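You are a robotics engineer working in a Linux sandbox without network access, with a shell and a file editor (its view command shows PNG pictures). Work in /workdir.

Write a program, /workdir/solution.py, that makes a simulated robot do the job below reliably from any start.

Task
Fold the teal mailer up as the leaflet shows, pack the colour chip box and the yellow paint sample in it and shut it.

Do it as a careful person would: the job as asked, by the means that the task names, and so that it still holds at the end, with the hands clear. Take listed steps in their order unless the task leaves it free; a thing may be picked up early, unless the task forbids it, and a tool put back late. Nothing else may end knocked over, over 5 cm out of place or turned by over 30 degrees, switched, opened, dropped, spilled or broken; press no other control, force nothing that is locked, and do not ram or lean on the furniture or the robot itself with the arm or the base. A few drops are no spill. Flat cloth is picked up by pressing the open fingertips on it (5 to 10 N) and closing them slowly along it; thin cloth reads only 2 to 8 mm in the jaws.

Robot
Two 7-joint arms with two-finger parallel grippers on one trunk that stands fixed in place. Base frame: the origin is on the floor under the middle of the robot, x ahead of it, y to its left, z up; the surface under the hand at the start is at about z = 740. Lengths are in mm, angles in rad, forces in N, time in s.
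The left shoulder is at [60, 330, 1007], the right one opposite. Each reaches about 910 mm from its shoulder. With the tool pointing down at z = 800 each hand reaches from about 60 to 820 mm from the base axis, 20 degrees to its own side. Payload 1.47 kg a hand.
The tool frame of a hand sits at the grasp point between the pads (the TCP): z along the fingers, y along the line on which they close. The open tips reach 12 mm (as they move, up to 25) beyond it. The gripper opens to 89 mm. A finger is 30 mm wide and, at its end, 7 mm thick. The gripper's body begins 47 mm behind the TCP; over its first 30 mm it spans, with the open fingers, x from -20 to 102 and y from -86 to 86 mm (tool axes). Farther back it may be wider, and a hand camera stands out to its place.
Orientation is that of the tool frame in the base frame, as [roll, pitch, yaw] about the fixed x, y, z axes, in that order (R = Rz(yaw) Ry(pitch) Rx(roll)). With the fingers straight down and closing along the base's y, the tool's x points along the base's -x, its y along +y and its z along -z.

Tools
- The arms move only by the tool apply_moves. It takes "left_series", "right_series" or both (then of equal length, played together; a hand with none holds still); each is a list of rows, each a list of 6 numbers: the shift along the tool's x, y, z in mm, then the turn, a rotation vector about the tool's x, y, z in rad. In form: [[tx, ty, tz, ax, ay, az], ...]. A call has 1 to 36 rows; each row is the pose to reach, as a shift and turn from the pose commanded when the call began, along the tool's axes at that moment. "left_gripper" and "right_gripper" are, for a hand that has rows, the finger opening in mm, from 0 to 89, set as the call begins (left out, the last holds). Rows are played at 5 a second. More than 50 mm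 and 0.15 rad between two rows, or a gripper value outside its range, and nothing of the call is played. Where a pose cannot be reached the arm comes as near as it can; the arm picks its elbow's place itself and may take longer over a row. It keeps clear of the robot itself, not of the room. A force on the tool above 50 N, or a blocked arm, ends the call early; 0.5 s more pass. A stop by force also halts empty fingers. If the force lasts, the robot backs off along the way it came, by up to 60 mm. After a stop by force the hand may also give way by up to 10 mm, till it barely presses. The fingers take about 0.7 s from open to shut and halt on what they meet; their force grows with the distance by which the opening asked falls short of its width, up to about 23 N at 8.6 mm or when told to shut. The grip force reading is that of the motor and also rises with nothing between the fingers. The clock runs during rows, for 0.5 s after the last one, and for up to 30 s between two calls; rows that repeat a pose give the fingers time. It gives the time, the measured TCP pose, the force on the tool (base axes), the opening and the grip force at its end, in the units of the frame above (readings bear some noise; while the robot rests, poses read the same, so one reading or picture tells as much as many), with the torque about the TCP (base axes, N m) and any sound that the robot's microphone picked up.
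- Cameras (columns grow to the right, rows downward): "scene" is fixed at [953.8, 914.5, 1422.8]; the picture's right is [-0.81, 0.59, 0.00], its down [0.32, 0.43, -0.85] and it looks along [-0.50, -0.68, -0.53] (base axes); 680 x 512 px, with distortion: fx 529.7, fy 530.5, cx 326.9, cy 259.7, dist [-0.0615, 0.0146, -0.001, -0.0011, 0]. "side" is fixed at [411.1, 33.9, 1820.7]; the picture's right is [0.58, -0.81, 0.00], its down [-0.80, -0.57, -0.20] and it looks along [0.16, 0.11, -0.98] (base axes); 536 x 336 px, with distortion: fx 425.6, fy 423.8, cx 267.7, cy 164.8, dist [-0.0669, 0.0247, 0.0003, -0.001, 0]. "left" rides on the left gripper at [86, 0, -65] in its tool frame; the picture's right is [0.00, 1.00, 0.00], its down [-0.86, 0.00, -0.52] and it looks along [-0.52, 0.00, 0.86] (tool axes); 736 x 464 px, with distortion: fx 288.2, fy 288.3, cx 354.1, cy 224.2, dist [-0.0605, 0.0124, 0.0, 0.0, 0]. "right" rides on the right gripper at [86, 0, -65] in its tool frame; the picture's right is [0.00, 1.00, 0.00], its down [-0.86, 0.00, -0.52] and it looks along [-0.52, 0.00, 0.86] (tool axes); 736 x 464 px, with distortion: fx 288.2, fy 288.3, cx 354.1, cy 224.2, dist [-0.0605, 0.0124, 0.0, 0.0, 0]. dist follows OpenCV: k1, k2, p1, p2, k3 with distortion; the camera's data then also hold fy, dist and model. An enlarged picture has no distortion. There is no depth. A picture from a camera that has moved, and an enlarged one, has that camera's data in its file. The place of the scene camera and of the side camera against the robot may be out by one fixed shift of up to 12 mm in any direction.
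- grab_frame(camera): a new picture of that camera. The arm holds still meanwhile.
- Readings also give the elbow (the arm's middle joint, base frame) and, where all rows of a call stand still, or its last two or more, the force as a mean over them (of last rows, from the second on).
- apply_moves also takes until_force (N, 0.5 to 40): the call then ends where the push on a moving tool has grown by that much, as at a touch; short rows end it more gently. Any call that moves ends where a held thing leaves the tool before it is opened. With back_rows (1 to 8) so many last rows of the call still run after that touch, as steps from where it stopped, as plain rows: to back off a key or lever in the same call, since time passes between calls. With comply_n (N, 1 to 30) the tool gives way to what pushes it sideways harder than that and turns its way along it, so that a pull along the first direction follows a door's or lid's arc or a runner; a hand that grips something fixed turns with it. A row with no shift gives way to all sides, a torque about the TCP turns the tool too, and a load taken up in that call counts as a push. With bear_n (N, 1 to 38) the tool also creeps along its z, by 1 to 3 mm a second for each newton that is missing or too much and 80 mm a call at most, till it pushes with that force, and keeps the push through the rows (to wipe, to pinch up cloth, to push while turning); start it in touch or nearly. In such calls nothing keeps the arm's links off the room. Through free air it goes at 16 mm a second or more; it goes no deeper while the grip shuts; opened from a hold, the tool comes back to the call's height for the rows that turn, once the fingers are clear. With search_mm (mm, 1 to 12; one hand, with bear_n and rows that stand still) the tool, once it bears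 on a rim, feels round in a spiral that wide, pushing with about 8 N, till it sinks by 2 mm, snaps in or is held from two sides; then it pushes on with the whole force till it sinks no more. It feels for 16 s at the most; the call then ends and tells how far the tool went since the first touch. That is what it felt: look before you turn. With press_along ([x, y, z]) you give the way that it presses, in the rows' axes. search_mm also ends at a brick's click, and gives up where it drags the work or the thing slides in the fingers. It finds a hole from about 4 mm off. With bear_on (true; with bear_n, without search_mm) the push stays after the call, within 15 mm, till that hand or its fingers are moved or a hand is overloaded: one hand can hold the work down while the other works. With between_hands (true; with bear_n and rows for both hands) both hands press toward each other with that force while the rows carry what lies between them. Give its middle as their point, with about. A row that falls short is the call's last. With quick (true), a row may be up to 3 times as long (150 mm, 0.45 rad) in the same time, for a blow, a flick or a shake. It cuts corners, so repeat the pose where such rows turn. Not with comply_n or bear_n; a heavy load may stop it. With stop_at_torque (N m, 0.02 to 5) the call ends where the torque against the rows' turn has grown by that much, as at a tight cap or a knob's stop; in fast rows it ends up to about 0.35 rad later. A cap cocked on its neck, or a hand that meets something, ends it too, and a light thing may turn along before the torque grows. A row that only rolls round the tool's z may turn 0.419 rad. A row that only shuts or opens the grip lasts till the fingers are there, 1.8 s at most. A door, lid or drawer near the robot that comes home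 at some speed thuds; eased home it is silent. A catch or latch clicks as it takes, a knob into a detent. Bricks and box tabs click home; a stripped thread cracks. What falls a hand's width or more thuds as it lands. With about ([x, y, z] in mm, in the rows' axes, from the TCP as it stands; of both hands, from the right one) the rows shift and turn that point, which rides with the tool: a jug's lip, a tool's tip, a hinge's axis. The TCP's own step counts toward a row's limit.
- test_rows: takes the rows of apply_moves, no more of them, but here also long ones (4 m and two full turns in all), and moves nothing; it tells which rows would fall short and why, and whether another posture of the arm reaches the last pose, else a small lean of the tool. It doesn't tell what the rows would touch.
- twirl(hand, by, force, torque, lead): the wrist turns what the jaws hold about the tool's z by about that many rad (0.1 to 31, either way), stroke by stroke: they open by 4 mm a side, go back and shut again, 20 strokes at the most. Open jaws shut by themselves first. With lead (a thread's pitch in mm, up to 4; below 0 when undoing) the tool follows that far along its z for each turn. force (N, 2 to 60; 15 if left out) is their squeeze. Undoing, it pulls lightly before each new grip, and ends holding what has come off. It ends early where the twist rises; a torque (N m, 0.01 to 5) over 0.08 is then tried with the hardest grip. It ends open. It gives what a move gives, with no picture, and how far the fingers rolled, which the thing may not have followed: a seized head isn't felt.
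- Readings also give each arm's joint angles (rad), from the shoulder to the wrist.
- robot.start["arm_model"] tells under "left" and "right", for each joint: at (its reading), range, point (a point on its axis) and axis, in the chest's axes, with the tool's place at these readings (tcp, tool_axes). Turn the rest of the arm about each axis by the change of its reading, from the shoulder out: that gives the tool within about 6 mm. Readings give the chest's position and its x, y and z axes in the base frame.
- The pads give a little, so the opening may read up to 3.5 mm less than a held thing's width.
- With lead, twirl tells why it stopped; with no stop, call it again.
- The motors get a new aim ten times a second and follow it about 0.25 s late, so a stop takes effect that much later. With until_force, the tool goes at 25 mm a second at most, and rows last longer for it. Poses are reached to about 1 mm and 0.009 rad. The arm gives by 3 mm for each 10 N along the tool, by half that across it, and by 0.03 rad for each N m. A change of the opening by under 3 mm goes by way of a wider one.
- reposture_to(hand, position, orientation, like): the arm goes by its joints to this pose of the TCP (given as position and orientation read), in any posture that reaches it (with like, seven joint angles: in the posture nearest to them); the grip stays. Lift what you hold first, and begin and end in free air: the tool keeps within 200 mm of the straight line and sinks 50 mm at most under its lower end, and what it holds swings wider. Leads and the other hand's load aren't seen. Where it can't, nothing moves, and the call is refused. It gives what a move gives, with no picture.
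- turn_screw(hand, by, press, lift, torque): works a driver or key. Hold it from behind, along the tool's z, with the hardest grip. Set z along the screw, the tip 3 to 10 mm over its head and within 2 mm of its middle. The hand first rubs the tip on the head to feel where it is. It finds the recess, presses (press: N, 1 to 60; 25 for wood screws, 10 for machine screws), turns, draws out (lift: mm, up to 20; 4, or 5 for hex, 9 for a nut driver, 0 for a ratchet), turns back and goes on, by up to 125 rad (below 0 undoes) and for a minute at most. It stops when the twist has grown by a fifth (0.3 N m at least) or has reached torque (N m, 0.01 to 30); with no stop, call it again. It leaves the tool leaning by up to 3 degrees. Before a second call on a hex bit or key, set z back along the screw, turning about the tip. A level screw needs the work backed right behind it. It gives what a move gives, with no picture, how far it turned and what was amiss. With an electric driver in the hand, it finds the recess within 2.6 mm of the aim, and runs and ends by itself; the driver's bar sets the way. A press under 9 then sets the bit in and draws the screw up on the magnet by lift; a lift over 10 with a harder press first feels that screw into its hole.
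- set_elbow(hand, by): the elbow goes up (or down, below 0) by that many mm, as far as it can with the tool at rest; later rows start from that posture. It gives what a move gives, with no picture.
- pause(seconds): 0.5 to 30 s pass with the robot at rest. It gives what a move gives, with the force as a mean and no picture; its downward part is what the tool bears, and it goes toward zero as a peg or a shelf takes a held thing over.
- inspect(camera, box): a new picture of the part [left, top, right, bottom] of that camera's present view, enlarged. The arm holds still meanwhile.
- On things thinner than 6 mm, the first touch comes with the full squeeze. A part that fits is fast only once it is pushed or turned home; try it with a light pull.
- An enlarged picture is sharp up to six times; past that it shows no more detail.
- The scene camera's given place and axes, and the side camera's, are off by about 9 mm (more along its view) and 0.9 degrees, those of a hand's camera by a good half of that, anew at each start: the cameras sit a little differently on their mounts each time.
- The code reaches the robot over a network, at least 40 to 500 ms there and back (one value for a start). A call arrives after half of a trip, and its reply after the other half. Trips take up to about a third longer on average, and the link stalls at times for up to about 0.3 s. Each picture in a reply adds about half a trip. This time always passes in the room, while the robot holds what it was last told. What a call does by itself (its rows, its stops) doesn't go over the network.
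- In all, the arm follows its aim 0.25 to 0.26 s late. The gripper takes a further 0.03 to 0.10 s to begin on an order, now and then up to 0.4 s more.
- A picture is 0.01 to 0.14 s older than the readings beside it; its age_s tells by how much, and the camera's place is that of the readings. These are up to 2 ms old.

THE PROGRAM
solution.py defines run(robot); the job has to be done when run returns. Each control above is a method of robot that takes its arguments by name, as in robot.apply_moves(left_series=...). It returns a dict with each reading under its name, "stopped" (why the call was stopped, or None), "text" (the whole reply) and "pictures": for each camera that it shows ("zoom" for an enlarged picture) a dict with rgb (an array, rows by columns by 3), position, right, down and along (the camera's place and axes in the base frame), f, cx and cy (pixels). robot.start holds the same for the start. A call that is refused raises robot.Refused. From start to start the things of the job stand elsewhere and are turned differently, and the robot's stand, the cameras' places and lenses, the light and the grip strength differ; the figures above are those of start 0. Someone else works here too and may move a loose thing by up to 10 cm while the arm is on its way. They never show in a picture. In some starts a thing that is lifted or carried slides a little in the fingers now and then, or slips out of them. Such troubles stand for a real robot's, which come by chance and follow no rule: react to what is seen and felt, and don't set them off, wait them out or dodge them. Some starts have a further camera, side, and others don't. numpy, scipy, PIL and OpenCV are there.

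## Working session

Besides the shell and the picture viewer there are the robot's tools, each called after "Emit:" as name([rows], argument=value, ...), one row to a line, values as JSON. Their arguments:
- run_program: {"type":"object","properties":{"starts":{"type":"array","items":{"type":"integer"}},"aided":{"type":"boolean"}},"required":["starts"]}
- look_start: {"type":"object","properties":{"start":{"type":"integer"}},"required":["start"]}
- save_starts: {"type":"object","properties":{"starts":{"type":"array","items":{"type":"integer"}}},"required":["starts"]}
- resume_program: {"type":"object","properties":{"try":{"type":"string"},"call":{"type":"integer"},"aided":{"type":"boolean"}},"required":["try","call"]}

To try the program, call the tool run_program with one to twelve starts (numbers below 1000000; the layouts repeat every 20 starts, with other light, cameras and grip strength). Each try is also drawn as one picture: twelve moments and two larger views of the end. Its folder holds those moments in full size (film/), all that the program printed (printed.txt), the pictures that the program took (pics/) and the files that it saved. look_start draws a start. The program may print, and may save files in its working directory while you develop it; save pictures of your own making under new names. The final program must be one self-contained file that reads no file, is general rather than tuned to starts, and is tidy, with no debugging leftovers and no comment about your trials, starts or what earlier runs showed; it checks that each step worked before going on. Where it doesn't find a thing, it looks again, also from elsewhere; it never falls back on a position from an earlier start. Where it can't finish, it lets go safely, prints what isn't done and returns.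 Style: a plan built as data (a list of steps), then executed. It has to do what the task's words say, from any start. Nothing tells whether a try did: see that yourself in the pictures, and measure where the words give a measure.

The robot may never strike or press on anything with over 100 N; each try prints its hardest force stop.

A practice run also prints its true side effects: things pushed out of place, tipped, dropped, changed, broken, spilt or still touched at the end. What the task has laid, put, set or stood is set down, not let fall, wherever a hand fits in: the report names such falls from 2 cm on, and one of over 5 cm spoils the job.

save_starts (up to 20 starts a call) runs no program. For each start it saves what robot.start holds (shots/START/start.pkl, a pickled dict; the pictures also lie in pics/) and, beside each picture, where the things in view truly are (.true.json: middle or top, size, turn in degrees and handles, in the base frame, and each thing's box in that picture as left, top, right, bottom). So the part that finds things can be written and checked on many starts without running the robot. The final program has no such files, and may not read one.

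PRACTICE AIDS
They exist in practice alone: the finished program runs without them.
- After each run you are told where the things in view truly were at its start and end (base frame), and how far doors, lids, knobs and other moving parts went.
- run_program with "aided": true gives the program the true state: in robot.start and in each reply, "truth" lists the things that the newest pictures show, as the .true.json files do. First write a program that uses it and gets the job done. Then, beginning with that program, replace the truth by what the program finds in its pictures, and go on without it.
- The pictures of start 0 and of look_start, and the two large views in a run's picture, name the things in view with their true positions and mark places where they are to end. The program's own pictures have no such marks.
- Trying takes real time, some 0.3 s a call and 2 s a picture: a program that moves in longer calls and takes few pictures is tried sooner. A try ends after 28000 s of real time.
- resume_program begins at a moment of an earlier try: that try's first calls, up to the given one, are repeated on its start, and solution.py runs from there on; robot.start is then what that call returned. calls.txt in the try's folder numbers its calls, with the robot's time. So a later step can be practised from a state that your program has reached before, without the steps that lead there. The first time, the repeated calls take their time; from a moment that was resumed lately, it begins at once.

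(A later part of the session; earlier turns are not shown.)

```bash
cd /workdir && cat dev/st.py
```

```text
OTHER={'left':'right','right':'left'}
def G(h,w): return {h[0]+'g':w}
def state(b,tag,at=(0,0,30),rad=200):
    b.snap(at=at,rad=rad,quiet=True); o=''
    for k in sorted(b.truth):
        t=b.truth[k]
        if 'now' in t and abs(t['now'])>4.5:
            n=k[12:].replace('left ','-').replace('right ','+')
            for a,c in (('outer wall','h1'),('wall top','h2'),('inner wall','h3'),('front ear','fe'),('back ear','be'),('front wall','FW'),('back wall','BW'),('lid wing','wing'),('tuck flap','tuck')): n=n.replace(a,c)
            o+=f" {n}={t['now']:.0f}"
    m=b.truth.get('teal mailer')
    if m: o+=f" @{app(inv(b.M),m['centre'])} y{m['yaw']:.0f} t{m['tilt']}"
    print(tag,o,'E',round(b.r['right_elbow'][1]))
def force(b,h): return np.round(b.M[:3,:3].T@b.F(h),1)
def scoop(b,h,sx,lean):
    X=28; o=OTHER[h]; w=45
    L=lambda z: b.P((X,32,z),z=(-lean[0],-lean[1],-1),x=(-lean[0],-lean[1],1),off=(-15,0,0))
    def S(y,z,w=w,t=6):
        c,s=cs(t); return b.P((X,y,z),z=(0,s,-c),x=(sx,0,0),w=w,off=(0,sx*w/2,0))
    def arc(a,r,w=w,dz=0):
        c,s=cs(a); return S(-51.5-r*c,z0+r*s+dz,w)
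    travel(b,h,S(-114,40),g=w,z=960)
    travel(b,o,L(15),g=0); hold(b,o,L(3),25)
    b.go(**{h:S(-114,8)}); touch(b,h,S(-114,-4)); z0=where(b,h,(0,sx*w/2,0))[2]-0.7
    b.go(**{h:[S(-109,z0),arc(0,50),arc(0,50)]+[arc(a,50) for a in range(3,67,3)]}); print('up',force(b,h),force(b,o))
    b.go(**{h:[arc(a,51) for a in (58,50,42,36)]+[arc(32,58),arc(32,66),S(-112,25),S(-112,10)]}); state(b,'scooped')
    b.go(**{h:[arc(a,56,dz=-14) for a in (25,33,41,49,57)]}); w=20
    b.go(**{h:[arc(57,56,w,-14)]*2+[arc(a,56,w,dz) for a,dz in ((66,-16),(75,-19),(84,-22),(90,-25))]},**G(h,w)); print('raised',force(b,h))
    b.go(**{h:wall(b,90,sx,X)},hold=4,**G(h,0)); b.show('pinch')
    b.go(**{o:up(b.cmd[o],90)}); home(b,o)
    return X
def wall(b,a,sx,X,r=31):
    c,s=cs(a); return b.P((X,-51.5-r*c,1.5+r*s),z=(0,c,-s),x=(sx,0,0))
def slide(b,h,to,turn):
    g=inv(b.M)@b.cmd[h]; piv=A(0,40,0); p0=app(b.M,piv); yaw0=np.degrees(np.arctan2(b.M[1,0],b.M[0,0]))
    def at(p,yaw): R=rot((0,0,1),yaw); return pose(R,A(p[0],p[1],740)-R@piv)
    mid=(460,0); Ms=[at(mid,yaw0)]+[at(mid,yaw0+turn*u) for u in np.linspace(0,1,int(abs(turn)/6)+2)[1:]]+[pose(rot((0,0,1),90),A(*to,740))]
    b.go(**{h:[M@g for M in Ms]},step=20); b.M=Ms[-1]
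def overfold_front(b,h,sx,X,top=144):
    b.go(**{h:[wall(b,a,sx,X) for a in np.linspace(90,top,12)]},hold=1); print(force(b,h)); state(b,'over')
    b.go(**{h:[wall(b,a,sx,X) for a in np.linspace(top,85,9)]},hold=1); b.go(**G(h,30),hold=2); b.go(**{h:up(b.cmd[h],70)}); state(b,'front')
def back_wall(b):
    X=35; w=60
    L=lambda z: b.P((122,-20,z),z=(-1.2,0,-1),x=(-1,0,1),off=(-15,0,0),w=50)
    def S(y,z,t):
        c,s=cs(t); return b.P((X,y,z),z=(0,-s,-c),x=(1,0,0),w=w,off=(0,-w/2,0))
    def arc(a,d,t):
        c,s=cs(a); return S(51.5+d*c+1.5*s,1.5+d*s-1.5*c,t)
    travel(b,'right',S(282,60,30),g=w,z=900)
    travel(b,'left',L(15),g=50); hold(b,'left',L(3),22); b.show('hold')
    b.go(right=[S(282,-20,30),S(248,-20,30)],step=15)
    b.go(right=[arc(a,196-min(a,60)/6,30-a/12) for a in range(0,91,6)]); 
    b.go(right=[arc(k,186,22) for k in range(95,146,5)],step=20); print(force(b,'right'),force(b,'left')); state(b,145,(0,0,80))
    b.go(right=[arc(k,186,22) for k in range(142,69,-8)]); b.go(right=up(b.cmd['right'],70)); b.go(left=up(b.cmd['left'],25)); state(b,'back',(0,0,80))
HAND={1:'left',-1:'right'}
def Wk(b,s,x,y,z,l,w=0,off=(0,0,0)):
    c,sn=cs(l); return b.P((s*x,y,z),z=(-s*sn,0,-c),x=(0,-1,0),w=w,off=off)
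def grip_front(b,sh,Wd=78,lean=25,x=38,r=30,back=0):
    c,s=cs(Wd); u=A(0,-c,s); cl,sl=cs(lean); z=-(u*cl+A(sh,0,0)*sl)
    return b.P(A(sh*x,-51.5,1.5)+r*u-back*z,z=z,x=(sh,0,0))
def hold_front(b,sh):
    h=HAND[sh]; travel(b,h,grip_front(b,sh,86,back=60),g=40,z=880)
    b.go(**{h:grip_front(b,sh,86)},step=20); b.go(**G(h,0),hold=4); b.go(**{h:grip_front(b,sh,90)})
def ear(b,s,q,Wd=76,l=55,z=26):
    h=HAND[s]; yh=51.5+z/np.tan(np.radians(Wd))
    E=lambda dx,dy,dz=0: Wk(b,s,82.7+dx,q*(yh+dy+15),z+dz,l)
    b.go(**{h:[E(75,24,25),E(36,24)]},step=30)
    b.go(**{h:[E(*p) for p in ((36,2),(35,-10),(29,-25),(17,-38),(8,-52),(1,-57),(-8,-59),(-16,-57),(-24,-55))]},step=10,hold=1)
    b.go(**{h:[E(-8,-59),E(45,-59),E(75,-59,25)]},step=20); state(b,'ear rest',(s*70,0,30),130)
def roll(b,s,lift=90,dbg=True):
    h=HAND[s]; o=OTHER[h]; w=54; yy=-8; at=(s*80,0,40)
    Af=lambda x,z,l,w=w: Wk(b,s,x,yy,z,l,w,(0,s*w/2,0))
    T0=b.cmd[o].copy()
    def tilt(a): R=rot((0,-s,0),a); p=A(-s*126,0,1.5); return b.M@pose(R,p-R@p)@inv(b.M)@T0
    b.go(**{h:[Af(235,75,55)]},**G(h,w)); b.go(**{o:[tilt(a) for a in np.linspace(2,17,6)]})
    b.go(**{h:[Af(215,58,55),Af(172,58,55)]},step=20); 
    b.go(**{o:[tilt(a) for a in np.linspace(15,0,8)]}); dbg and state(b,'down',at,150)
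    P=[Af(83+102*cs(a)[0],1.5+102*cs(a)[1],np.interp(a,(55,90),(55,45))) for a in range(37,87,7)]
    b.go(**{h:P}); dbg and state(b,'h1',at,150)
    P=[Af(np.interp(g,(0,90),(86,76))-np.interp(g,(0,90),(45,38))*cs(g)[1],60+np.interp(g,(0,90),(45,38))*cs(g)[0]+g/60,np.interp(g,(0,90),(45,25))) for g in range(10,91,10)]
    b.go(**{h:P[:5]}); 
    b.go(**{h:P[5:]}); dbg and state(b,f'g90 {force(b,h)}',at,150)
    for g,l in ((105,20),(120,15),(132,10),(143,6),(153,3),(162,0),(171,0),(180,0)):
        c,sn=cs(g); x=76-38*sn+1.5*c; z=60+38*c+1.5*sn; w=(np.interp(g,(150,180),(89,86))-x)/cs(l)[0]
        b.go(**{h:Af(x,z,l,w)},hold=1,**G(h,w))
        if dbg and g in (143,162,180): state(b,f'g{g} w{w:.0f} {force(b,h)}',at,120)
    b.go(**G(h,0),hold=3); b.show('shut'); state(b,'shut',at,120)
def back_wall(b,top=172):
    X=35; w=60
    def S(y,z,t):
        c,s=cs(t); return b.P((-X,y,z),z=(0,-s,-c),x=(1,0,0),w=w,off=(0,-w/2,0))
    def arc(a,d,t):
        c,s=cs(a); return S(51.5+d*c+1.5*s,1.5+d*s-1.5*c,t)
    travel(b,'right',S(282,60,30),g=w,z=900)
    b.go(right=[S(282,-20,30),S(248,-20,30)],step=15)
    D=lambda a: np.interp(a,(0,60,120,170),(196,186,180,165))
    b.go(right=[arc(a,D(a),30-min(a,90)/12) for a in range(0,141,6)])
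    for a in (152,162,top):
        b.go(right=[arc(k,D(k),22) for k in range(a-10,a+1,5)],step=20); state(b,f"{a} {force(b,'right')}",(0,0,50))
    b.go(right=[arc(k,D(k),22) for k in range(top,75,-8)]); b.go(right=up(b.cmd['right'],60)); state(b,'back',(0,0,80))
def front_push(b,s,top=165):
    h=HAND[s]
    def Fp(a,e):
        c,sn=cs(a); return Wk(b,s,30,-51.5-e*c-1.5*sn-15,1.5+e*sn-1.5*c,15)
    b.go(**{h:[Wk(b,s,30,-128,90,15),Wk(b,s,30,-128,15,15),Wk(b,s,30,-115,15,15),Wk(b,s,30,-95,32,15)]},**G(h,0))
    b.go(**{h:[Fp(a,42) for a in range(90,146,8)]})
    for a in (155,top,top+7):
        b.go(**{h:[Fp(a,42)]},step=5); state(b,f"{a} {force(b,h)}",(0,0,30),150)
    b.go(**{h:[Fp(a,42) for a in range(top,75,-10)]+[Wk(b,s,30,-100,90,15)]}); state(b,'front')

def press_flap(b,s):
    h=HAND[s]; L=lambda z: b.P((s*168,0,z),z=(-s*0.5,0,-1),x=(-s,0,1),off=(-15,0,0),w=60)
    travel(b,h,L(15),g=60); hold(b,h,L(3),22); b.show('hold')
def press_flap(b,s):
    h=HAND[s]; L=lambda z: b.P((s*150,0,z),z=(-s*0.3,0,-1),x=(s,0,0),off=(15,0,0),w=60)
    L=lambda z: b.P((s*172,0,z),z=(-s*0.25,0,-1),x=(s,0,0),off=(15,0,0),w=60)
    travel(b,h,L(15),g=60); hold(b,h,L(3),24); b.show('hold')
def overfold_front(b,h,sx,X,top=142):
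    b.go(**{h:[wall(b,a,sx,X) for a in np.linspace(90,top,12)]},hold=1)
    for d in (6,12,16):
        b.go(**{h:up(wall(b,top,sx,X),-d)},step=3,hold=2); state(b,f"over {d} {force(b,h)} w{b.r[h+'_gripper_width']}")
        if force(b,h)[2]>22: break
    b.go(**{h:[wall(b,a,sx,X) for a in np.linspace(top,88,9)]},hold=1); b.go(**G(h,30),hold=2); b.go(**{h:up(b.cmd[h],60)}); state(b,'front')
def back_wall(b,s=-1):
    X=s*25; h=HAND[s]
    def S(y,z,t,w=60):
        c,sn=cs(t); return b.P((X,y,z),z=(0,-sn,-c),x=(-s,0,0),w=w,off=(0,s*w/2,0))
    def arc(a,d,t,w=60,n=1.5):
        c,sn=cs(a); return S(51.5+d*c+n*sn,1.5+d*sn-n*c,t,w)
    travel(b,h,S(282,60,30),g=60,z=900)
    b.go(**{h:[S(282,-20,30),S(248,-20,30)]},step=15)
    b.go(**{h:[arc(a,196-min(a,60)/6,np.interp(a,(0,90,135),(30,22,45))) for a in range(0,136,6)]})
    b.go(**{h:[arc(135,165,52),arc(135,135,55,n=6)]},step=15); state(b,f'slid {force(b,h)}',(0,0,50))
    b.go(**{h:arc(135,125,50,0,8)},**G(h,0),hold=2)
    b.go(**{h:[arc(136,70,45,0,8),arc(138,48,40,0,7)]},step=15); state(b,f'root {force(b,h)}',(0,0,50))
    for d in (8,14,20,25):
        b.go(**{h:b.M@pose(np.eye(3),(0,-d*.3,-d))@inv(b.M)@arc(138,48,40,0,7)},step=3,hold=2); state(b,f'press {d} {force(b,h)} {where(b,h)}',(0,0,50))
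        if force(b,h)[2]>22: break
    b.go(**{h:[arc(138,48,40,0,7),arc(125,70,50,0,9),arc(110,90,55,0,9),arc(90,110,55,0,12),arc(70,130,55,0,30)]},step=20); state(b,'back',(0,0,80))
def swipe(b,s,q,hx,hy,z,top,l=55,e=38,tag='ear'):
    h=HAND[s]
    E=lambda dx,dy,dz=0: Wk(b,s,hx+3+dx,q*(hy+dy+15),z+dz,l)
    C=lambda a: (e*cs(a)[0],-e*cs(a)[1]-31.5)
    b.go(**{h:[E(75,24,25),E(36,24)]},step=30)
    b.go(**{h:[E(*p) for p in ((36,2),(35,-10),(29,-25),(17,-38),(8,-52),(1,-60),(-8,-63))]+[E(*C(a)) for a in range(120,136,5)]},step=10,hold=1)
    for a in range(145,top+1,10):
        b.go(**{h:[E(*C(a-5)),E(*C(a))]},hold=1); state(b,f'{tag} {a} {force(b,h)}',(s*60,20,z),120)
    b.go(**{h:[E(*C(a)) for a in range(top,99,-15)]+[E(45,-63),E(75,-63,25)]},step=20); state(b,tag+' rest',(s*60,20,z),120)
def swipe(b,s,q,hx,hy,z,top,l=55,e=36,tag='ear'):
    h=HAND[s]
    E=lambda dx,dy,dz=0: Wk(b,s,hx+3+dx,q*(hy+dy+15),z+dz,l)
    C=lambda a: (e*cs(a)[0],-e*cs(a)[1]-31.5)
    b.go(**{h:[E(75,24,25),E(36,24)]},step=30)
    b.go(**{h:[E(*p) for p in ((36,2),(35,-10),(29,-25),(17,-38),(8,-52),(1,-60),(-8,-63))]+[E(*C(a)) for a in np.linspace(120,top,6)]},step=12,hold=1)
    state(b,f'{tag} {force(b,h)}',(s*60,20,z),120)
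    b.go(**{h:[E(*C(a)) for a in np.linspace(top,105,5)]+[E(45,-63),E(75,-63,25)]},step=20)
def ears(b,s,top=163):
    h=HAND[s]
    swipe(b,s,1,79.7,52.5,20,top); swipe(b,s,-1,79.7,51.5,20,top)
    b.go(**{h:[Wk(b,s,120,0,22,55),Wk(b,s,68,0,22,55),Wk(b,s,120,0,22,55),Wk(b,s,165,0,60,55)]},step=15); state(b,'ears',(s*60,20,30),120)
    b.go(**{h:[Wk(b,s,165,105,95,55),Wk(b,s,102,105,95,55)]},step=30)
    b.go(**{h:[Wk(b,s,102,52,95,55),Wk(b,s,102,80,95,55),Wk(b,s,165,80,95,55)]},step=12); state(b,'upright',(s*60,20,30),120)
def roll(b,s,piv=126,top=17,dbg=True):
    h=HAND[s]; o=OTHER[h]; w=54; yy=-8; at=(s*80,0,40)
    Af=lambda x,z,l,w=w: Wk(b,s,x,yy,z,l,w,(0,s*w/2,0))
    T0=b.cmd[o].copy()
    def tilt(a): R=rot((0,-s,0),a); p=A(-s*piv,0,0); return b.M@pose(R,p-R@p)@inv(b.M)@T0
    b.go(**{h:[Af(235,75,55)]},**G(h,w)); b.go(**{o:[tilt(a) for a in np.linspace(2,top,6)]}); dbg and state(b,'tilted',at,150)
    b.go(**{h:[Af(215,58,55),Af(172,58,55)]},step=20); 
    b.go(**{o:[tilt(a) for a in np.linspace(top-2,0,8)]}); dbg and state(b,'down',at,150)
    P=[Af(83+102*cs(a)[0],1.5+102*cs(a)[1],np.interp(a,(55,90),(55,45))) for a in range(37,87,7)]
    P+=[Af(np.interp(g,(0,90),(86,76))-np.interp(g,(0,90),(45,38))*cs(g)[1],60+np.interp(g,(0,90),(45,38))*cs(g)[0]+g/60,np.interp(g,(0,90),(45,25))) for g in range(10,91,10)]
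    b.go(**{h:P}); dbg and state(b,f'g90 {force(b,h)}',at,150)
    for g,l in ((105,20),(120,15),(132,10),(143,6)):
        c,sn=cs(g); x=76-38*sn+1.5*c; z=60+38*c+1.5*sn; w=(89-x)/cs(l)[0]
        b.go(**{h:Af(x,z,l,w)},hold=1,**G(h,w))
    dbg and state(b,f'g{g} w{w:.0f} {force(b,h)}',at,120)
    for x,z in ((60,27),(66,26),(70,26),(73,26),(76,26),(79,26)):
        b.go(**{h:Af(x,z,0,w)},hold=1,step=4); print(x,force(b,h),'click' in b.r['text'])
        if dbg and x>60: state(b,'  ',at,120)
    b.go(**{h:Af(74.5,24,0,10)},**G(h,0),hold=3); b.show('shut'); state(b,'shut',at,120)
    b.go(**G(h,30),hold=2); b.go(**{h:up(b.cmd[h],80)}); state(b,'free',at,120)
def let_front(b,sh):
    h=HAND[sh]; b.go(**G(h,30),hold=2); b.go(**{h:grip_front(b,sh,90,back=70)})
def ears(b,s,top=163,upright=True):
    h=HAND[s]
    swipe(b,s,1,79.7,52.5,20,top); swipe(b,s,-1,79.7,51.5,20,top)
    b.go(**{h:[Wk(b,s,120,0,22,55),Wk(b,s,68,0,22,55),Wk(b,s,120,0,22,55),Wk(b,s,165,0,60,55)]},step=15); state(b,'ears',(s*60,20,30),120)
    if upright:
        b.go(**{h:[Wk(b,s,165,105,95,55),Wk(b,s,102,105,95,55)]},step=30)
        b.go(**{h:[Wk(b,s,102,52,95,55),Wk(b,s,102,80,95,55),Wk(b,s,165,80,95,55)]},step=12); state(b,'upright',(s*60,20,30),120)
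def seat(b,s):
    h=HAND[s]; D=lambda z: b.P((s*80,-8,z),z=(-s*0.2,0.2,-1),x=(0,-1,0))
    travel(b,h,D(75),g=0,z=0)
    for z in (62,58,54,50):
        b.go(**{h:D(z)},step=4,hold=1); state(b,f'seat {force(b,h)}',(s*60,0,40),120)
    b.go(**{h:D(100)}); state(b,'seated',(s*60,0,40),120)
def pack(b,s,name,gz,x,push=None):
    h=HAND[s]; t=b.truth[name]; wd=t['size'][1]; w=wd+25; cp,sp=cs(10)
    def Gr(p,yw,z): c,sn=cs(yw); return pose(frame((-c*sp,-sn*sp,-cp),(c,sn,0)),A(p[0],p[1],740+z)+24*A(c*sp,sn*sp,cp))
    d=A(*t['centre'])-SH[h]; yw=lambda t: t['yaw'] if np.dot(cs(t['yaw']),d[:2])>0 else t['yaw']+180
    travel(b,h,Gr(t['centre'],yw(t),70),g=w,z=0); b.take(b.robot.grab_frame(camera=h)); t=b.truth[name]
    travel(b,h,Gr(t['centre'],yw(t),gz),z=830); b.go(**G(h,0),hold=4); print(name,b.r[h+'_gripper_width'])
    In=lambda x,z,w=wd: b.P((s*x,0,z),z=(0,sp,-cp),x=(0,-1,0),w=w)
    travel(b,h,In(x,gz+75),z=845); b.go(**{h:In(x,gz+9)}); touch(b,h,In(x,gz),2.5); print('down',where(b,h),force(b,h))
    b.go(**G(h,wd+7),hold=2); b.go(**{h:In(x,50)})
    if push:
        b.go(**{h:In(x-wd/2-14,45,0)},**G(h,0),hold=2); b.go(**{h:[In(x-wd/2-14,9,0),In(push-wd/2-7,9,0),In(push-wd/2-12,9,0)]},step=10)
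    b.go(**{h:In(10,85)}); b.snap(quiet=True); t=b.truth.get(name); print(name,t and (app(inv(b.M),t['centre']),t['yaw']))
    home(b,h)
BW=86
def tuckT(b,lid,t,s,x=20,r=14,lean=35,back=0,down=0):
    a=BW+lid; u0=A(0,*cs(a)); H=A(0,51.5+58.5*cs(BW)[0],1.5+58.5*cs(BW)[1])+(99-down)*u0
    u=A(0,*cs(a+t)); z=-(u*cs(lean)[0]+A(s,0,0)*cs(lean)[1])
    return b.P(H+A(s*x,0,0)+r*u-back*z,z=z,x=(s,0,0))
def hold_tuck(b,s,**k):
    h=HAND[s]; T=lambda lid=4,**q: tuckT(b,lid,0,s,**k,**q)
    travel(b,h,T(0,back=70),g=60,z=1000); b.go(**{h:T(0)},step=20); b.go(**G(h,0),hold=4); b.go(**{h:T(4,down=2)}); b.show('tuck')
def wing(b,s,top=168):
    swipe(b,s,1,71.7,55.6,112,top,l=62,tag='wing'); state(b,'wing',(0,30,110),170)
def hold_rim(b,s):
    h=HAND[s]; R=lambda z: Wk(b,s,56,-54,z,55)
    b.go(**{h:[Wk(b,s,160,-54,110,55),R(80),R(70)]},**G(h,0)); touch(b,h,R(55),3); print('rim',where(b,h)); b.go(**{h:up(b.cmd[h],-4)},step=2,hold=1); print(force(b,h))
def prefold(b,s,top=105,**k):
    h=HAND[s]
    b.go(**{h:[tuckT(b,4-29*u,top*u,s,**k) for u in np.linspace(0,1,12)]},hold=1); state(b,f'prefold {force(b,h)}',(0,30,110),170)
    b.go(**{h:[tuckT(b,-25+29*u,top-(top-58)*u,s,**k) for u in np.linspace(0,1,7)]},hold=1); b.go(**G(h,22),hold=2)
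    b.go(**{h:tuckT(b,4,58,s,back=60,**k)}); state(b,'released',(0,30,110),170)
def close_lid(b,s):
    h=HAND[s]; o=OTHER[h]; at=(0,0,70)
    def L(f,r=80,n=1.5):
        c,sn=cs(f); return Wk(b,s,15,55.6-r*c+n*sn+15,60+r*sn+n*c+5,45)
    Pl=lambda y: Wk(b,-s,22,y-15,69.5,55)
    travel(b,h,up(L(105),90),z=0,g=0); b.go(**{h:L(105)})
    b.go(**{h:[L(f) for f in range(100,39,-6)]}); state(b,f'f40 {force(b,h)}',at,170)
    b.go(**{o:[up(b.cmd[o],10),Wk(b,-s,75,-115,80,55),Pl(-100)]}); state(b,f'free {force(b,h)}',at,170)
    b.go(**{h:[L(32),L(24)]}); state(b,f'f24 {force(b,h)}',at,170)
    for y,f in ((-80,24),(-71,28),(-60,33),(-48,36),(-42,36)):
        b.go(**{h:L(f),o:Pl(y)},step=6,hold=1); state(b,f'y{y} {force(b,h)} {force(b,o)}',at,170)
    b.go(**{h:[L(30),L(25),L(20)]},step=6,hold=1); state(b,f'f20 {force(b,h)} {force(b,o)}',at,170)
    b.go(**{o:[Pl(-70),Wk(b,-s,120,-90,120,55)]}); state(b,f'in {force(b,h)}',at,170)
    b.go(**{h:[L(f,85) for f in (15,10,5,0,-3,-6)]},step=6,hold=1); state(b,f'shut {force(b,h)}',at,170)
    b.go(**{h:up(b.cmd[h],60)},step=15); state(b,'end',at,170)
def prefold(b,s,top=105,**k):
    h=HAND[s]
    b.go(**{h:[tuckT(b,4-42*u,top*u,s,**k) for u in np.linspace(0,1,12)]},hold=1); state(b,f'prefold {force(b,h)}',(0,30,110),170)
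    b.go(**{h:[tuckT(b,-38+38*u*u,top-(top-52)*u,s,**k) for u in np.linspace(0,1,7)]},hold=1); b.go(**G(h,22),hold=2)
    b.go(**{h:tuckT(b,0,52,s,back=50,**k)}); state(b,'released',(0,30,110),170)
def lidpt(f,r): c,sn=cs(f); return A(54.5-r*c+1.5*sn,60+r*sn+1.5*c)
def tuckpt(f,t,d): c,sn=cs(f); c2,s2=cs(f-t); return A(54.5-99*c-d*c2+1.5*s2,60+99*sn+d*s2+1.5*c2)
def fingerB(b,s,p,lean,w):
    c,sn=cs(lean); return b.P((0,p[0],p[1]),z=(0,-sn,-c),x=(s,0,0),w=w,off=(0,-s*w/2,0))
def former(b,s,f,t,d,w):
    a=tuckpt(f,t,d); rs=np.arange(20,98,0.25); r=rs[np.argmin([abs(np.linalg.norm(lidpt(f,r)-a)-w) for r in rs])]; p=lidpt(f,r)
    return fingerB(b,s,p,np.degrees(np.arctan2(a[1]-p[1],p[0]-a[0])),w)
def close_lid(b,s):
    h=HAND[s]; o=OTHER[h]; at=(0,0,70); w=48
    Bk=lambda y,z=42,x=0: b.P((x,y,z),z=(s*0.56,-0.56,-0.61),x=(-s,-1,0),off=(15,-s*5,0))
    T=fingerB(b,s,lidpt(118,88),30,72)
    travel(b,h,up(T,75),z=0,g=72); b.go(**{h:T}); state(b,'start',at,170)
    b.go(**{h:[fingerB(b,s,lidpt(f,88),30,72) for f in range(112,57,-6)]}); state(b,f'f58 {force(b,h)}',at,170)
    b.go(**{h:[fingerB(b,s,lidpt(56,82),28,w)]},**G(h,w),hold=1)
    b.go(**{h:[former(b,s,54,56,34,w),former(b,s,48,62,34,w)]},step=6); state(b,f'f48 {force(b,h)}',at,170)
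    b.go(**{o:[up(b.cmd[o],10),Wk(b,-s,150,-54,100,55),Wk(b,-s,170,60,100,55)]}); travel(b,o,Bk(100,70,-s*130),z=0); b.go(**{o:[Bk(85,50,-s*30),Bk(70),Bk(54)]},step=20); state(b,f'stop {force(b,h)} {force(b,o)}',at,170)
    for f,t in ((42,75),(38,92),(36,110),(30,108),(24,104)):
        b.go(**{h:former(b,s,f,t,34,w)},step=4,hold=1); state(b,f'{f},{t} {force(b,h)} {force(b,o)}',at,170)
    p=lidpt(24,56); b.go(**{h:[fingerB(b,s,p,-12,64)]},**G(h,64),hold=1); state(b,f'open {force(b,h)} {force(b,o)}',at,170)
    b.go(**{h:[fingerB(b,s,lidpt(22,70),5,64),fingerB(b,s,lidpt(20,85),15,64)],o:[Bk(70),Bk(100,70,-s*40)]},step=15)
    b.go(**{h:[fingerB(b,s,lidpt(f,88),15,64) for f in (15,10,5,0,-3,-5)]},step=6,hold=1); state(b,f'shut {force(b,h)}',at,170)
    b.go(**{h:up(b.cmd[h],60)},step=15); state(b,'end',at,170)
```

```bash
cd /workdir && cat dev/geo.py && cat dev/ortho.py && cat dev/mk.sh dev/p.sh dev/sheet.py
```

```text
import numpy as np, cv2, pickle, sys
sys.path.insert(0,'/workdir/dev')
from lib0 import *
def obox(c,h,R=np.eye(3)): return (np.asarray(R,float),np.asarray(c,float),np.asarray(h,float))
def link(a,b,hx,r):
    a=np.asarray(a,float); b=np.asarray(b,float); z=unit(b-a); R=frame(z,(1,0,0) if abs(z[0])<.9 and abs(z[1])>1e-6 else (0,1,0))
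    return obox((a+b)/2,(hx,r,np.linalg.norm(b-a)/2+r*.5),R)
def hand(w):
    t=tipz(w); B={}
    for s,n in ((1,'+'),(-1,'-')):
        B['pad'+n]=obox((0,s*(w/2+2),t-19),(15,2,19))
        B['plate'+n]=obox((0,s*(w/2+4),t-20.3),(15,3,18.8))
        B['rib'+n]=obox((0,s*(w/2+9.5),t-26.5),(8.5,3.5,18.5))
        j=A(0,s*(w/2+26),t-61); piv=A(0,s*(w/2+11),t-46)
        B['fj'+n]=link(piv,j,9,6)
        B['ink'+n]=link(piv,(0,s*20,-76),13,6)
        d=j[1:]*[s,1]-[35,-90.9]; a=np.arctan2(d[1],d[0])-np.arctan2(42.039,35.465)
        e=np.array([35,-90.9])+np.array([[np.cos(a),-np.sin(a)],[np.sin(a),np.cos(a)]])@[45.5,25]
        E=A(0,s*e[0],e[1])
        B['ok1'+n]=link(j,E,6,6); B['ok2'+n]=link(E,(0,s*35,-90.9),6,6)
    B['body1']=obox((3.5,0,-62),(26,50,18)); B['body2']=obox((1.5,0,-97),(31,50,18)); B['body3']=obox((0,0,-132),(36,47,18))
    B['black']=obox((-44,0,-97.5),(12,17,20))
    B['cam']=obox((90,0,-81),(13,13,13),rot((0,1,0),-31))
    B['rod']=link((35,0,-120),(82,0,-91),5,5)
    for k in (0,30,60): B[f'wrist{k}']=obox((0,0,-215),(41,11,65),rot((0,0,1),k)); B[f'wristb{k}']=obox((0,0,-215),(11,41,65),rot((0,0,1),k))
    B['conn']=obox((0,-45,-160),(10,8,10))
    return B
def hand_at(T,w): return {k:(T[:3,:3]@R,app(T,c),h) for k,(R,c,h) in hand(w).items()}
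def box_pts(bx,d=5):
    R,c,h=bx; g=[np.linspace(-v,v,max(2,int(2*v/d)+1)) for v in h]
    P=np.stack(np.meshgrid(*g,indexing='ij'),-1).reshape(-1,3); P=P[(np.abs(np.abs(P)-h)<1e-6).any(1)]
    return P@R.T+c
def sdf(bx,P):
    R,c,h=bx; q=np.abs((P-c)@R)-h
def near(H,P):
    d={k:sdf(b,P).min() for k,b in H.items()}; k=min(d,key=d.get); return d[k],k
def hand_hand(H1,H2):
    best=(1e9,)
    for k,b in H1.items():
        if min(np.linalg.norm(b[1]-o[1])-np.linalg.norm(b[2])-np.linalg.norm(o[2]) for o in H2.values())>best[0]: continue
        d,k2=near(H2,box_pts(b,10))
        if d<best[0]: best=(d,k,k2)
    return best
arc=[(71.7+49.8*np.sin(a)/np.sin(1.25),112+41*(1-np.cos(a))/(1-np.cos(1.25))) for a in np.linspace(0,1.25,7)]
cor=[(47+20*np.cos(a),241.5+20*np.sin(a)) for a in np.linspace(0,np.pi/2,5)]
mir=lambda p:[(-x,y) for x,y in p]
PAN={'base':(None,None,None,[(-83,-51.5),(83,-51.5),(83,51.5),(-83,51.5)]),
 'front wall':('base',(0,-51.5),(-1,0),[(-79.7,-51.5),(79.7,-51.5),(79.7,-109.3),(-79.7,-109.3)]),
 'back wall':('base',(0,51.5),(1,0),[(-79.7,51.5),(79.7,51.5),(79.7,110),(-79.7,110)]),
 'lid':('back wall',(0,110),(1,0),[(-71.7,110),(71.7,110),(71.7,209),(-71.7,209)]),
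 'tuck flap':('lid',(0,209),(1,0),[(67,209)]+cor+mir(cor[::-1])+[(-67,209)])}
for s,n in ((1,'right '),(-1,'left ')):
    m=lambda p:[(s*x,y) for x,y in p]
    ear=[(79.7,54.5),(123,54.5),(126,57.5),(126,92),(104,107),(79.7,107)]
    PAN[n+'back ear']=('back wall',(s*79.7,0),(0,-s),m(ear))
    PAN[n+'front ear']=('front wall',(s*79.7,0),(0,-s),m([(x,-y) for x,y in ear]))
    PAN[n+'outer wall']=('base',(s*83,0),(0,-s),m([(83,-52.5),(141.5,-52.5),(141.5,52.5),(83,52.5)]))
    PAN[n+'wall top']=(n+'outer wall',(s*141.5,0),(0,-s),m([(141.5,-48),(148.5,-48),(148.5,48),(141.5,48)]))
    PAN[n+'inner wall']=(n+'wall top',(s*148.5,0),(0,-s),m([(148.5,-48),(204,-45),(204,-8.5),(207.5,-8.5),(207.5,8.5),(204,8.5),(204,45),(148.5,48)]))
    PAN[n+'lid wing']=('lid',(s*71.7,0),(0,-s),m(arc+[(121.5,185),(71.7,202)]))
def _pts(poly,d=3):
    p=np.array(poly,float); out=[]
    for a,b in zip(p,np.roll(p,-1,0)):
        out.append(np.linspace(a,b,max(2,int(np.linalg.norm(b-a)/1.5))))
    g=np.stack(np.meshgrid(np.arange(p[:,0].min(),p[:,0].max(),d),np.arange(p[:,1].min(),p[:,1].max(),d)),-1).reshape(-1,2)
    out.append(np.array([q for q in g if cv2.pointPolygonTest(p.astype(np.float32),tuple(map(float,q)),False)>0]).reshape(-1,2))
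    q=np.vstack(out); return np.c_[q,np.full(len(q),1.5)]
PTS={k:_pts(v[3]) for k,v in PAN.items()}
def panels(ang):
    T={}
    for k,(par,piv,ax,poly) in PAN.items():
        if par is None: T[k]=np.eye(4); continue
        a=ang.get(k,ang.get(k.replace('left ','').replace('right ',''),0))
        R=rot((*ax,0),a); p=A(*piv,1.5); T[k]=T[par]@pose(R,p-R@p)
    return T
def clear(T,w,ang,lim=8):
    H=hand_at(T,w); o={}
    for k,Tp in panels(ang).items():
        d,part=near(H,app(Tp,PTS[k])); d-=1.5
        if d<lim: o[k]=f'{d:.1f}:{part}'
    z=min((c[2]-np.abs(R[2])@h,k) for k,(R,c,h) in H.items() if k[:3] not in('pad','pla','rib'))
    if z[0]<lim: o['table']=f'{z[0]:.1f}:{z[1]}'
    return o
def draw(hands,ang,views=((0,0),(90,0),(0,90)),size=420,scale=0.9,centre=(0,30,100)):
    faces=[]
    for k,T in panels(ang).items():
        faces.append((app(T,np.c_[np.array(PAN[k][3]),np.full(len(PAN[k][3]),1.5)]),(150,160,40)))
    for i,(T,w) in enumerate(hands):
        for k,(R,c,h) in hand_at(T,w).items():
            for ax in range(3):
                for s in (-1,1):
                    u,v=[a for a in range(3) if a!=ax]; q=np.zeros((4,3)); q[:,ax]=s*h[ax]; q[:,u]=h[u]*np.array([1,1,-1,-1]); q[:,v]=h[v]*np.array([1,-1,-1,1])
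                    faces.append((q@R.T+c,((200,200,255),(255,210,200))[i] if k[:4] in('body','wris') else (90,90,90)))
    ims=[]
    for az,el in views:
        r=rot((0,0,1),az)@A(1,0,0); f=rot((0,0,1),az)@rot((1,0,0),-el)@A(0,1,0); u=np.cross(r,f)
        im=np.full((size,size,3),255,np.uint8)
        for q,col in sorted(faces,key=lambda a:-(a[0]@f).mean()):
            d=q-centre; p=np.c_[size/2+scale*d@r,size/2-scale*d@u]; p=np.round(p*8).astype(np.int32)
            cv2.fillPoly(im,[p],col,cv2.LINE_AA,3); cv2.polylines(im,[p],True,(0,0,0),1,cv2.LINE_AA,3)
        ims.append(im)
    return np.hstack(ims)
_m=pickle.load(open('/workdir/shots/0/start.pkl','rb'))['arm_model']
class Arm:
    def __init__(s,h):
        m=_m[h]; s.at=np.array(m['at']); s.pt=np.array(m['point'])+[0,0,1007]; s.ax=np.array([unit(a) for a in m['axis']]); s.lim=np.array(m['range'])
        s.T0=pose(np.array(m['tool_axes']).T,np.array(m['tcp'])+[0,0,1007]); s.h=h
    def fk(s,q):
        G=np.eye(4); P=[];X=[]
        for i in range(7):
            P.append(app(G,s.pt[i])); X.append(G[:3,:3]@s.ax[i])
            R=Ro.from_rotvec(s.ax[i]*(q[i]-s.at[i])).as_matrix(); G=G@pose(R,s.pt[i]-R@s.pt[i])
        return G@s.T0,np.array(P),np.array(X)
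    def ik(s,T,q,n=40):
        q=np.array(q,float)
        for i in range(n):
            G,P,X=s.fk(q); e=np.r_[(T[:3,3]-G[:3,3])/300,Ro.from_matrix(T[:3,:3]@G[:3,:3].T).as_rotvec()]
            if np.linalg.norm(e)<5e-4: break
            J=np.vstack([np.cross(X,G[:3,3]-P).T/300,X.T]); fr=np.ones(7)
            for k in range(2):
                Jf=J*fr; dq=Jf.T@np.linalg.solve(Jf@Jf.T+1e-4*np.eye(6),e); bad=((q+dq<s.lim[:,0])|(q+dq>s.lim[:,1]))
                if not bad.any(): break
                fr[bad]=0
            dq*=min(1,0.3/np.abs(dq).max()); q=np.clip(q+dq,s.lim[:,0],s.lim[:,1])
        return q,np.linalg.norm(e)
    def path(s,Ts,q):
        G=s.fk(q)[0]; worst=0
        for T in Ts:
            d,a=dist(G,T); n=max(1,int(d/40+1),int(a/.14+1))
            for i in range(n): q,e=s.ik(blend(G,T,(i+1)/n),q); worst=max(worst,e)
            G=T
        return q,worst
def P(p,z=(0,0,-1),x=(0,-1,0),w=0,off=(0,0,0)):
    R=frame(z,x); return pose(R,np.asarray(p,float)-R@(A(0,0,tipz(w))+np.asarray(off,float)))
import numpy as np, cv2, json, sys
def load(f):
    c=json.load(open(f[:-4]+'.json')); c['rgb']=cv2.imread(f)[:,:,::-1]
    for k in ('position','right','down','along'): c[k]=np.array(c[k])
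    return c
def project(c,P):
    d=P-c['position']; z=d@c['along']; x=d@c['right']/z; y=d@c['down']/z
    if 'dist' in c:
        k1,k2,p1,p2,k3=c['dist']; r=x*x+y*y; s=1+r*(k1+r*(k2+r*k3))
        x,y=x*s+2*p1*x*y+p2*(r+2*x*x),y*s+p1*(r+2*y*y)+2*p2*x*y
    return np.stack([c['cx']+c['f']*x,c['cy']+c.get('fy',c['f'])*y],-1)
def ortho(c,M,x0,x1,y0,y1,z,s):
    X,Y=np.meshgrid(np.arange(x0,x1,1/s),np.arange(y1,y0,-1/s))
    P=np.stack([X,Y,X*0+z],-1)@M[:3,:3].T+M[:3,3]
    uv=project(c,P).astype(np.float32)
    return cv2.remap(np.ascontiguousarray(c['rgb']),uv[...,0],uv[...,1],cv2.INTER_CUBIC)
#!/bin/bash
cat /workdir/dev/lib0.py /workdir/dev/st.py > /workdir/solution.py; cat >> /workdir/solution.py
#!/bin/bash
d=$(ls -dt /workdir/runs/* | head -1); echo $d; grep -v -E '^(left_|right_|chest|time_s)' $d/printed.txt | cut -c1-260
import sys,glob
from PIL import Image, ImageDraw
import os
# usage: sheet.py run|last pattern cols width [idx...]
run=sys.argv[1]
if run=='last': run=sorted(glob.glob('/workdir/runs/*'),key=os.path.getmtime)[-1]
else: run=glob.glob('/workdir/runs/'+run+'*')[0]
pat=sys.argv[2]; cols=int(sys.argv[3]); w=int(sys.argv[4])
fs=sorted(glob.glob(run+'/pics/*'+pat+'*.png')) if pat!='film' else sorted(glob.glob(run+'/film/*.png'))
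if len(sys.argv)>5: fs=[fs[int(i)] for i in sys.argv[5:]]
ims=[Image.open(f).convert('RGB') for f in fs]
h=max(int(i.height*w/i.width) for i in ims)
rows=(len(ims)+cols-1)//cols
W=Image.new('RGB',(cols*w,rows*h))
for k,(i,f) in enumerate(zip(ims,fs)):
    j=i.resize((w,int(i.height*w/i.width)),Image.LANCZOS); ImageDraw.Draw(j).text((4,4),f'{k}:'+os.path.basename(f)[:-4],fill=(255,255,0))
    W.paste(j,((k%cols)*w,(k//cols)*h))
W.save('/workdir/v/a.jpg',quality=90); print(run,len(fs),W.size)
```

```bash
cd /workdir && ls runs | tail -30 && ls runs/044* && for r in 032 036 037 038 039 040 041 043 044; do d=$(ls -d runs/${r}_*); echo "== $d"; ls $d | tr '\n' ' '; echo; done; awk '/^def run/,0' solution.py
```

```text
015_start9
016_start9
017_start9
018_start9
019_start9
020_start9
021_start9
022_start9
023_start9
024_start9
025_start9
026_start9
027_start9
028_start9
029_start9
030_start9
031_start9
032_start9
033_start9
034_start9
035_start9
036_start9
037_start9
038_start9
039_start9
040_start9
041_start9
042_start9
043_start9
044_start9
calls.txt
film
film.png
pics
printed.txt
solution.py
== runs/032_start9
calls.txt film film.png pics printed.txt solution.py 
== runs/036_start9
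calls.txt film film.png pics printed.txt solution.py 
== runs/037_start9
calls.txt film film.png pics printed.txt solution.py 
== runs/038_start9
calls.txt film film.png pics printed.txt solution.py 
== runs/039_start9
calls.txt film film.png pics printed.txt solution.py 
== runs/040_start9
calls.txt film film.png pics printed.txt solution.py 
== runs/041_start9
calls.txt film film.png pics printed.txt solution.py 
== runs/043_start9
calls.txt film film.png pics printed.txt solution.py 
== runs/044_start9
calls.txt film film.png pics printed.txt solution.py 
def run(robot):
    b=resume(robot); b.M=pose(rot((0,0,1),90),A(540,43,740)); s=1; h='left'; o='right'; w=48; at=(0,0,60)
    for f,l in ((18,-16),(12,-9),(6,-2),(0,6),(-7,12)):
        b.go(**{h:fingerB(b,s,lidpt(f,53),l,w)},step=4,turn=0.05,hold=1); state(b,f'{f} {force(b,h)} {force(b,o)}',at,150)
    b.go(**{h:up(b.cmd[h],60),o:b.M@pose(np.eye(3),(-50,50,40))@inv(b.M)@b.cmd[o]},step=15); state(b,'end',at,150)
    home(b,'left'); home(b,'right'); robot.pause(seconds=20); state(b,'later',(0,0,50),170)
    for k in ('lid','tuck flap'): print(b.truth.get('teal mailer '+k))
```

```bash
cd /workdir && nproc && free -g && python3 -c "import numpy,scipy,cv2;print(numpy.__version__,scipy.__version__,cv2.__version__)" && cat shots/9/pics/*right*.true.json | head -c 2500; ls shots/9 shots/9/pics
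```

```text
2
               total        used        free      shared  buff/cache   available
Mem:               3           0           3           0           0           3
Swap:              0           0           0
2.3.5 1.16.1 4.12.0
{"time_s": 0.0, "things": [{"name": "teal mailer", "centre": [504.0, 56.0, 741.0], "size": [166.0, 103.0, 3.0], "yaw": -100.0, "tilt": 0, "foot_top_z": [740.0, 743.0], "box": [423, 129, 568, 222]}, {"name": "colour chip box", "centre": [534.0, -185.0, 748.0], "size": [70.0, 45.0, 17.0], "yaw": -107.0, "tilt": 0, "foot_top_z": [740.0, 757.0], "box": [288, 178, 345, 224]}, {"name": "teal mailer inside", "top": [508.0, 55.0, 743.0], "size": [122.0, 76.0], "yaw": -100.0}, {"name": "yellow paint sample", "centre": [611.0, 310.0, 750.0], "size": [76.0, 40.0, 20.0], "yaw": 91.0, "tilt": 0, "foot_top_z": [740.0, 760.0], "box": [603, 233, 655, 257]}, {"name": "teal mailer left inner wall", "centre": [536.0, 231.0, 741.0], "handles": [[540.0, 252.0, 741.0]], "moves": "turns", "axis": [0.98, -0.18, 0.0], "pivot": [531.0, 203.0, 741.0], "now": -0.0, "shut_open": [90.0, 0.0], "box": [570, 167, 642, 231]}, {"name": "teal mailer left wall top", "centre": [531.0, 199.0, 741.0], "moves": "turns", "axis": [0.98, -0.18, 0.0], "pivot": [530.0, 196.0, 741.0], "now": -0.0, "shut_open": [90.0, 0.0], "box": [565, 166, 609, 227]}, {"name": "teal mailer left front ear", "centre": [445.0, 171.0, 741.0], "handles": [[451.0, 187.0, 741.0]], "moves": "turns", "axis": [0.98, -0.18, 0.0], "pivot": [438.0, 149.0, 741.0], "now": -0.0, "shut_open": [90.0, 0.0], "box": [565, 110, 615, 160]}, {"name": "teal mailer right inner wall", "centre": [472.0, -119.0, 741.0], "handles": [[468.0, -140.0, 741.0]], "moves": "turns", "axis": [-0.98, 0.18, 0.0], "pivot": [477.0, -91.0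, 741.0], "now": -0.0, "shut_open": [90.0, 0.0], "box": [338, 116, 396, 194]}, {"name": "teal mailer left outer wall", "centre": [525.0, 167.0, 741.0], "moves": "turns", "axis": [0.98, -0.18, 0.0], "pivot": [519.0, 138.0, 741.0], "now": -0.0, "shut_open": [90.0, 0.0], "box": [530, 154, 607, 229]}, {"name": "teal mailer right wall top", "centre": [478.0, -87.0, 741.0], "moves": "turns", "axis": [-0.98, 0.18, 0.0], "pivot": [479.0, -84.0, 741.0], "now": -0.0, "shut_open": [90.0, 0.0], "box": [378, 122, 401, 194]}, {"name": "teal mailer right outer wall", "centre": [484.0, -55.0, 741.0], "moves": "turns", "axis": [-0.98, 0.18, 0.0], "pivot": [489.0, -26.0, 741.0], "now": -0.0, "shut_open": [90.0, 0.0], "box": [382, 119, 449, 204]}, {"name": "teal mailer right front ear", "centre": [407.0, -30.0, 741.0], "handles": [[408.0, -48.0, 741.0]], "moves": "turns", "axis": [-0.98, 0.18, 0.0], "pivot": [409.0, -8.0, 741.0], "now": -0.0, "shshots/9:
pics
start.pkl

shots/9/pics:
000_left.json
000_left.png
000_left.true.json
000_right.json
000_right.png
000_right.true.json
000_scene.json
000_scene.png
000_scene.true.json
000_side.json
000_side.png
000_side.true.json
```

```bash
cd /workdir && for r in 032 033 034 035 036 037 038 039 040 041 042 043; do d=$(ls -d runs/${r}_*); echo "== $d"; awk '/^def run/,0' $d/solution.py; done
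```

```text
== runs/032_start9
def run(robot):
    b=resume(robot); b.M=pose(rot((0,0,1),90),A(540,40,740))
    overfold_front(b,'right',-1,28); fineM(b); home(b,'right')
    press_flap(b,1); back_wall(b)
    b.go(right=Wk(b,-1,230,130,200,10)); home(b,'right')
    for i in range(2): b.go(left=up(b.cmd['left'],100 if i else 10))
    state(b,'MARK')
== runs/033_start9
def run(robot):
    b=resume(robot); b.M=pose(rot((0,0,1),90),A(539,41,740))
    hold_front(b,1)
    b.go(right=[Wk(b,-1,190,0,120,55)],rg=0)
    ear(b,-1,1,88); ear(b,-1,-1,86)
    roll(b,-1)
    print([l for l in b.r['text'].split('\n') if not l.startswith(('left','right','chest','truth'))])
    b.go(rg=30,hold=2); b.go(right=up(b.cmd['right'],80)); state(b,'free',(-60,0,30),120)
== runs/034_start9
def run(robot):
    b=resume(robot); b.M=pose(rot((0,0,1),90),A(539,41,740))
    roll(b,-1)
    for d in (5,10):
        b.go(right=up(b.cmd['right'],-5),step=2,hold=5); state(b,f"down {force(b,'right')} {b.r['right_gripper_width']}",(-60,0,30),120)
    b.go(rg=30,hold=2); b.go(right=up(b.cmd['right'],80)); state(b,'free',(-60,0,30),120)
== runs/035_start9
def run(robot):
    b=resume(robot); b.M=pose(rot((0,0,1),90),A(539,41,740))
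    b.go(lg=30,hold=2); b.go(left=grip_front(b,1,90,back=70)); state(b,'let go')
    travel(b,'left',Wk(b,1,200,-40,120,55),g=0,z=0)
    swipe(b,1,1,79.7,51.5+22/4.3,22,175)
    swipe(b,1,-1,79.7,53,22,175)
== runs/036_start9
def run(robot):
    b=resume(robot); b.M=pose(rot((0,0,1),90),A(539,41,740))
    hold_front(b,1)
    b.go(right=[Wk(b,-1,190,0,120,55)],rg=0)
    ears(b,-1)
    roll(b,-1)
    b.go(right=up(b.cmd['right'],-6),step=2,hold=5); state(b,f"down {force(b,'right')} {b.r['right_gripper_width']}",(-60,0,30),120)
    b.go(rg=30,hold=2); b.go(right=up(b.cmd['right'],80)); state(b,'free',(-60,0,30),120)
== runs/037_start9
def run(robot):
    b=resume(robot); b.M=pose(rot((0,0,1),90),A(539,41,740))
    let_front(b,1)
    b.go(left=[Wk(b,1,190,0,140,55)],lg=0); b.snap(); fineM(b); print(b.M[:3,3])
    hold_front(b,-1)
    ears(b,1,upright=False)
    roll(b,1,84.5,20)
== runs/038_start9
def run(robot):
    b=resume(robot); b.M=pose(rot((0,0,1),90),A(539,42,740))
    s=1; h='left'; yy=-8; at=(80,0,40); w=37
    Af=lambda x,z,l,w: Wk(b,s,x,yy,z,l,w,(0,s*w/2,0))
    b.go(**{h:[Af(54,20,3,34),Af(55,8,0,34)]},step=5,hold=1,lg=34); state(b,f'low {force(b,h)}',at,120)
    for w in (24,16,0):
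        b.go(**{h:Af(79.5,8,0,0)},**G(h,w),hold=2); state(b,f"w{b.r['left_gripper_width']} {force(b,h)} {'click' in b.r['text']}",at,120)
    b.go(**G(h,30),hold=2); b.go(**{h:up(b.cmd[h],90)}); state(b,'free',at,120)
    let_front(b,-1); home(b,'right'); home(b,'left'); state(b,'clear',(0,0,60),200)
== runs/039_start9
def run(robot):
    b=resume(robot); b.M=pose(rot((0,0,1),90),A(540,41,740)); b.take(robot.grab_frame(camera='scene')); print(list(b.truth)); fineM(b)
    seat(b,1); home(b,'left'); b.take(robot.grab_frame(camera='scene'))
    pack(b,1,'yellow paint sample',5.5,20,40); b.take(robot.grab_frame(camera='scene'))
    pack(b,-1,'colour chip box',8,22); b.snap(quiet=True); fineM(b); print(b.M[:3,3])
    hold_tuck(b,-1,lean=25); travel(b,'left',Wk(b,1,160,95,140,62),g=0,z=0); wing(b,1)
    b.go(rg=40,hold=2); b.go(right=tuckT(b,4,0,-1,lean=25,back=70)); travel(b,'right',Wk(b,-1,160,95,140,62),g=0,z=0) if 0 else None
    b.go(right=[Wk(b,-1,170,60,230,35),Wk(b,-1,170,95,140,62)],rg=0) if 0 else None
    home(b,'right'); hold_tuck(b,1,lean=22,x=15); travel(b,'right',Wk(b,-1,160,95,140,62),g=0,z=0); wing(b,-1)
== runs/040_start9
def run(robot):
    b=resume(robot); b.M=pose(rot((0,0,1),90),A(540,43,740))
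    hold_rim(b,-1); prefold(b,1,lean=22,x=15); close_lid(b,1)
    home(b,'left'); home(b,'right'); robot.pause(seconds=20); state(b,'later',(0,0,50),170)
== runs/041_start9
def run(robot):
    b=resume(robot); b.M=pose(rot((0,0,1),90),A(540,43,740))
    hold_rim(b,-1); prefold(b,1,lean=22,x=15); close_lid(b,1)
    home(b,'left'); home(b,'right'); robot.pause(seconds=20); state(b,'later',(0,0,50),170)
== runs/042_start9
def run(robot):
    b=resume(robot); b.M=pose(rot((0,0,1),90),A(540,43,740))
    close_lid(b,1)
    home(b,'left'); home(b,'right'); robot.pause(seconds=20); state(b,'later',(0,0,50),170)
== runs/043_start9
def run(robot):
    b=resume(robot); b.M=pose(rot((0,0,1),90),A(540,43,740))
    close_lid(b,1)
    home(b,'left'); home(b,'right'); robot.pause(seconds=20); state(b,'later',(0,0,50),170)
```

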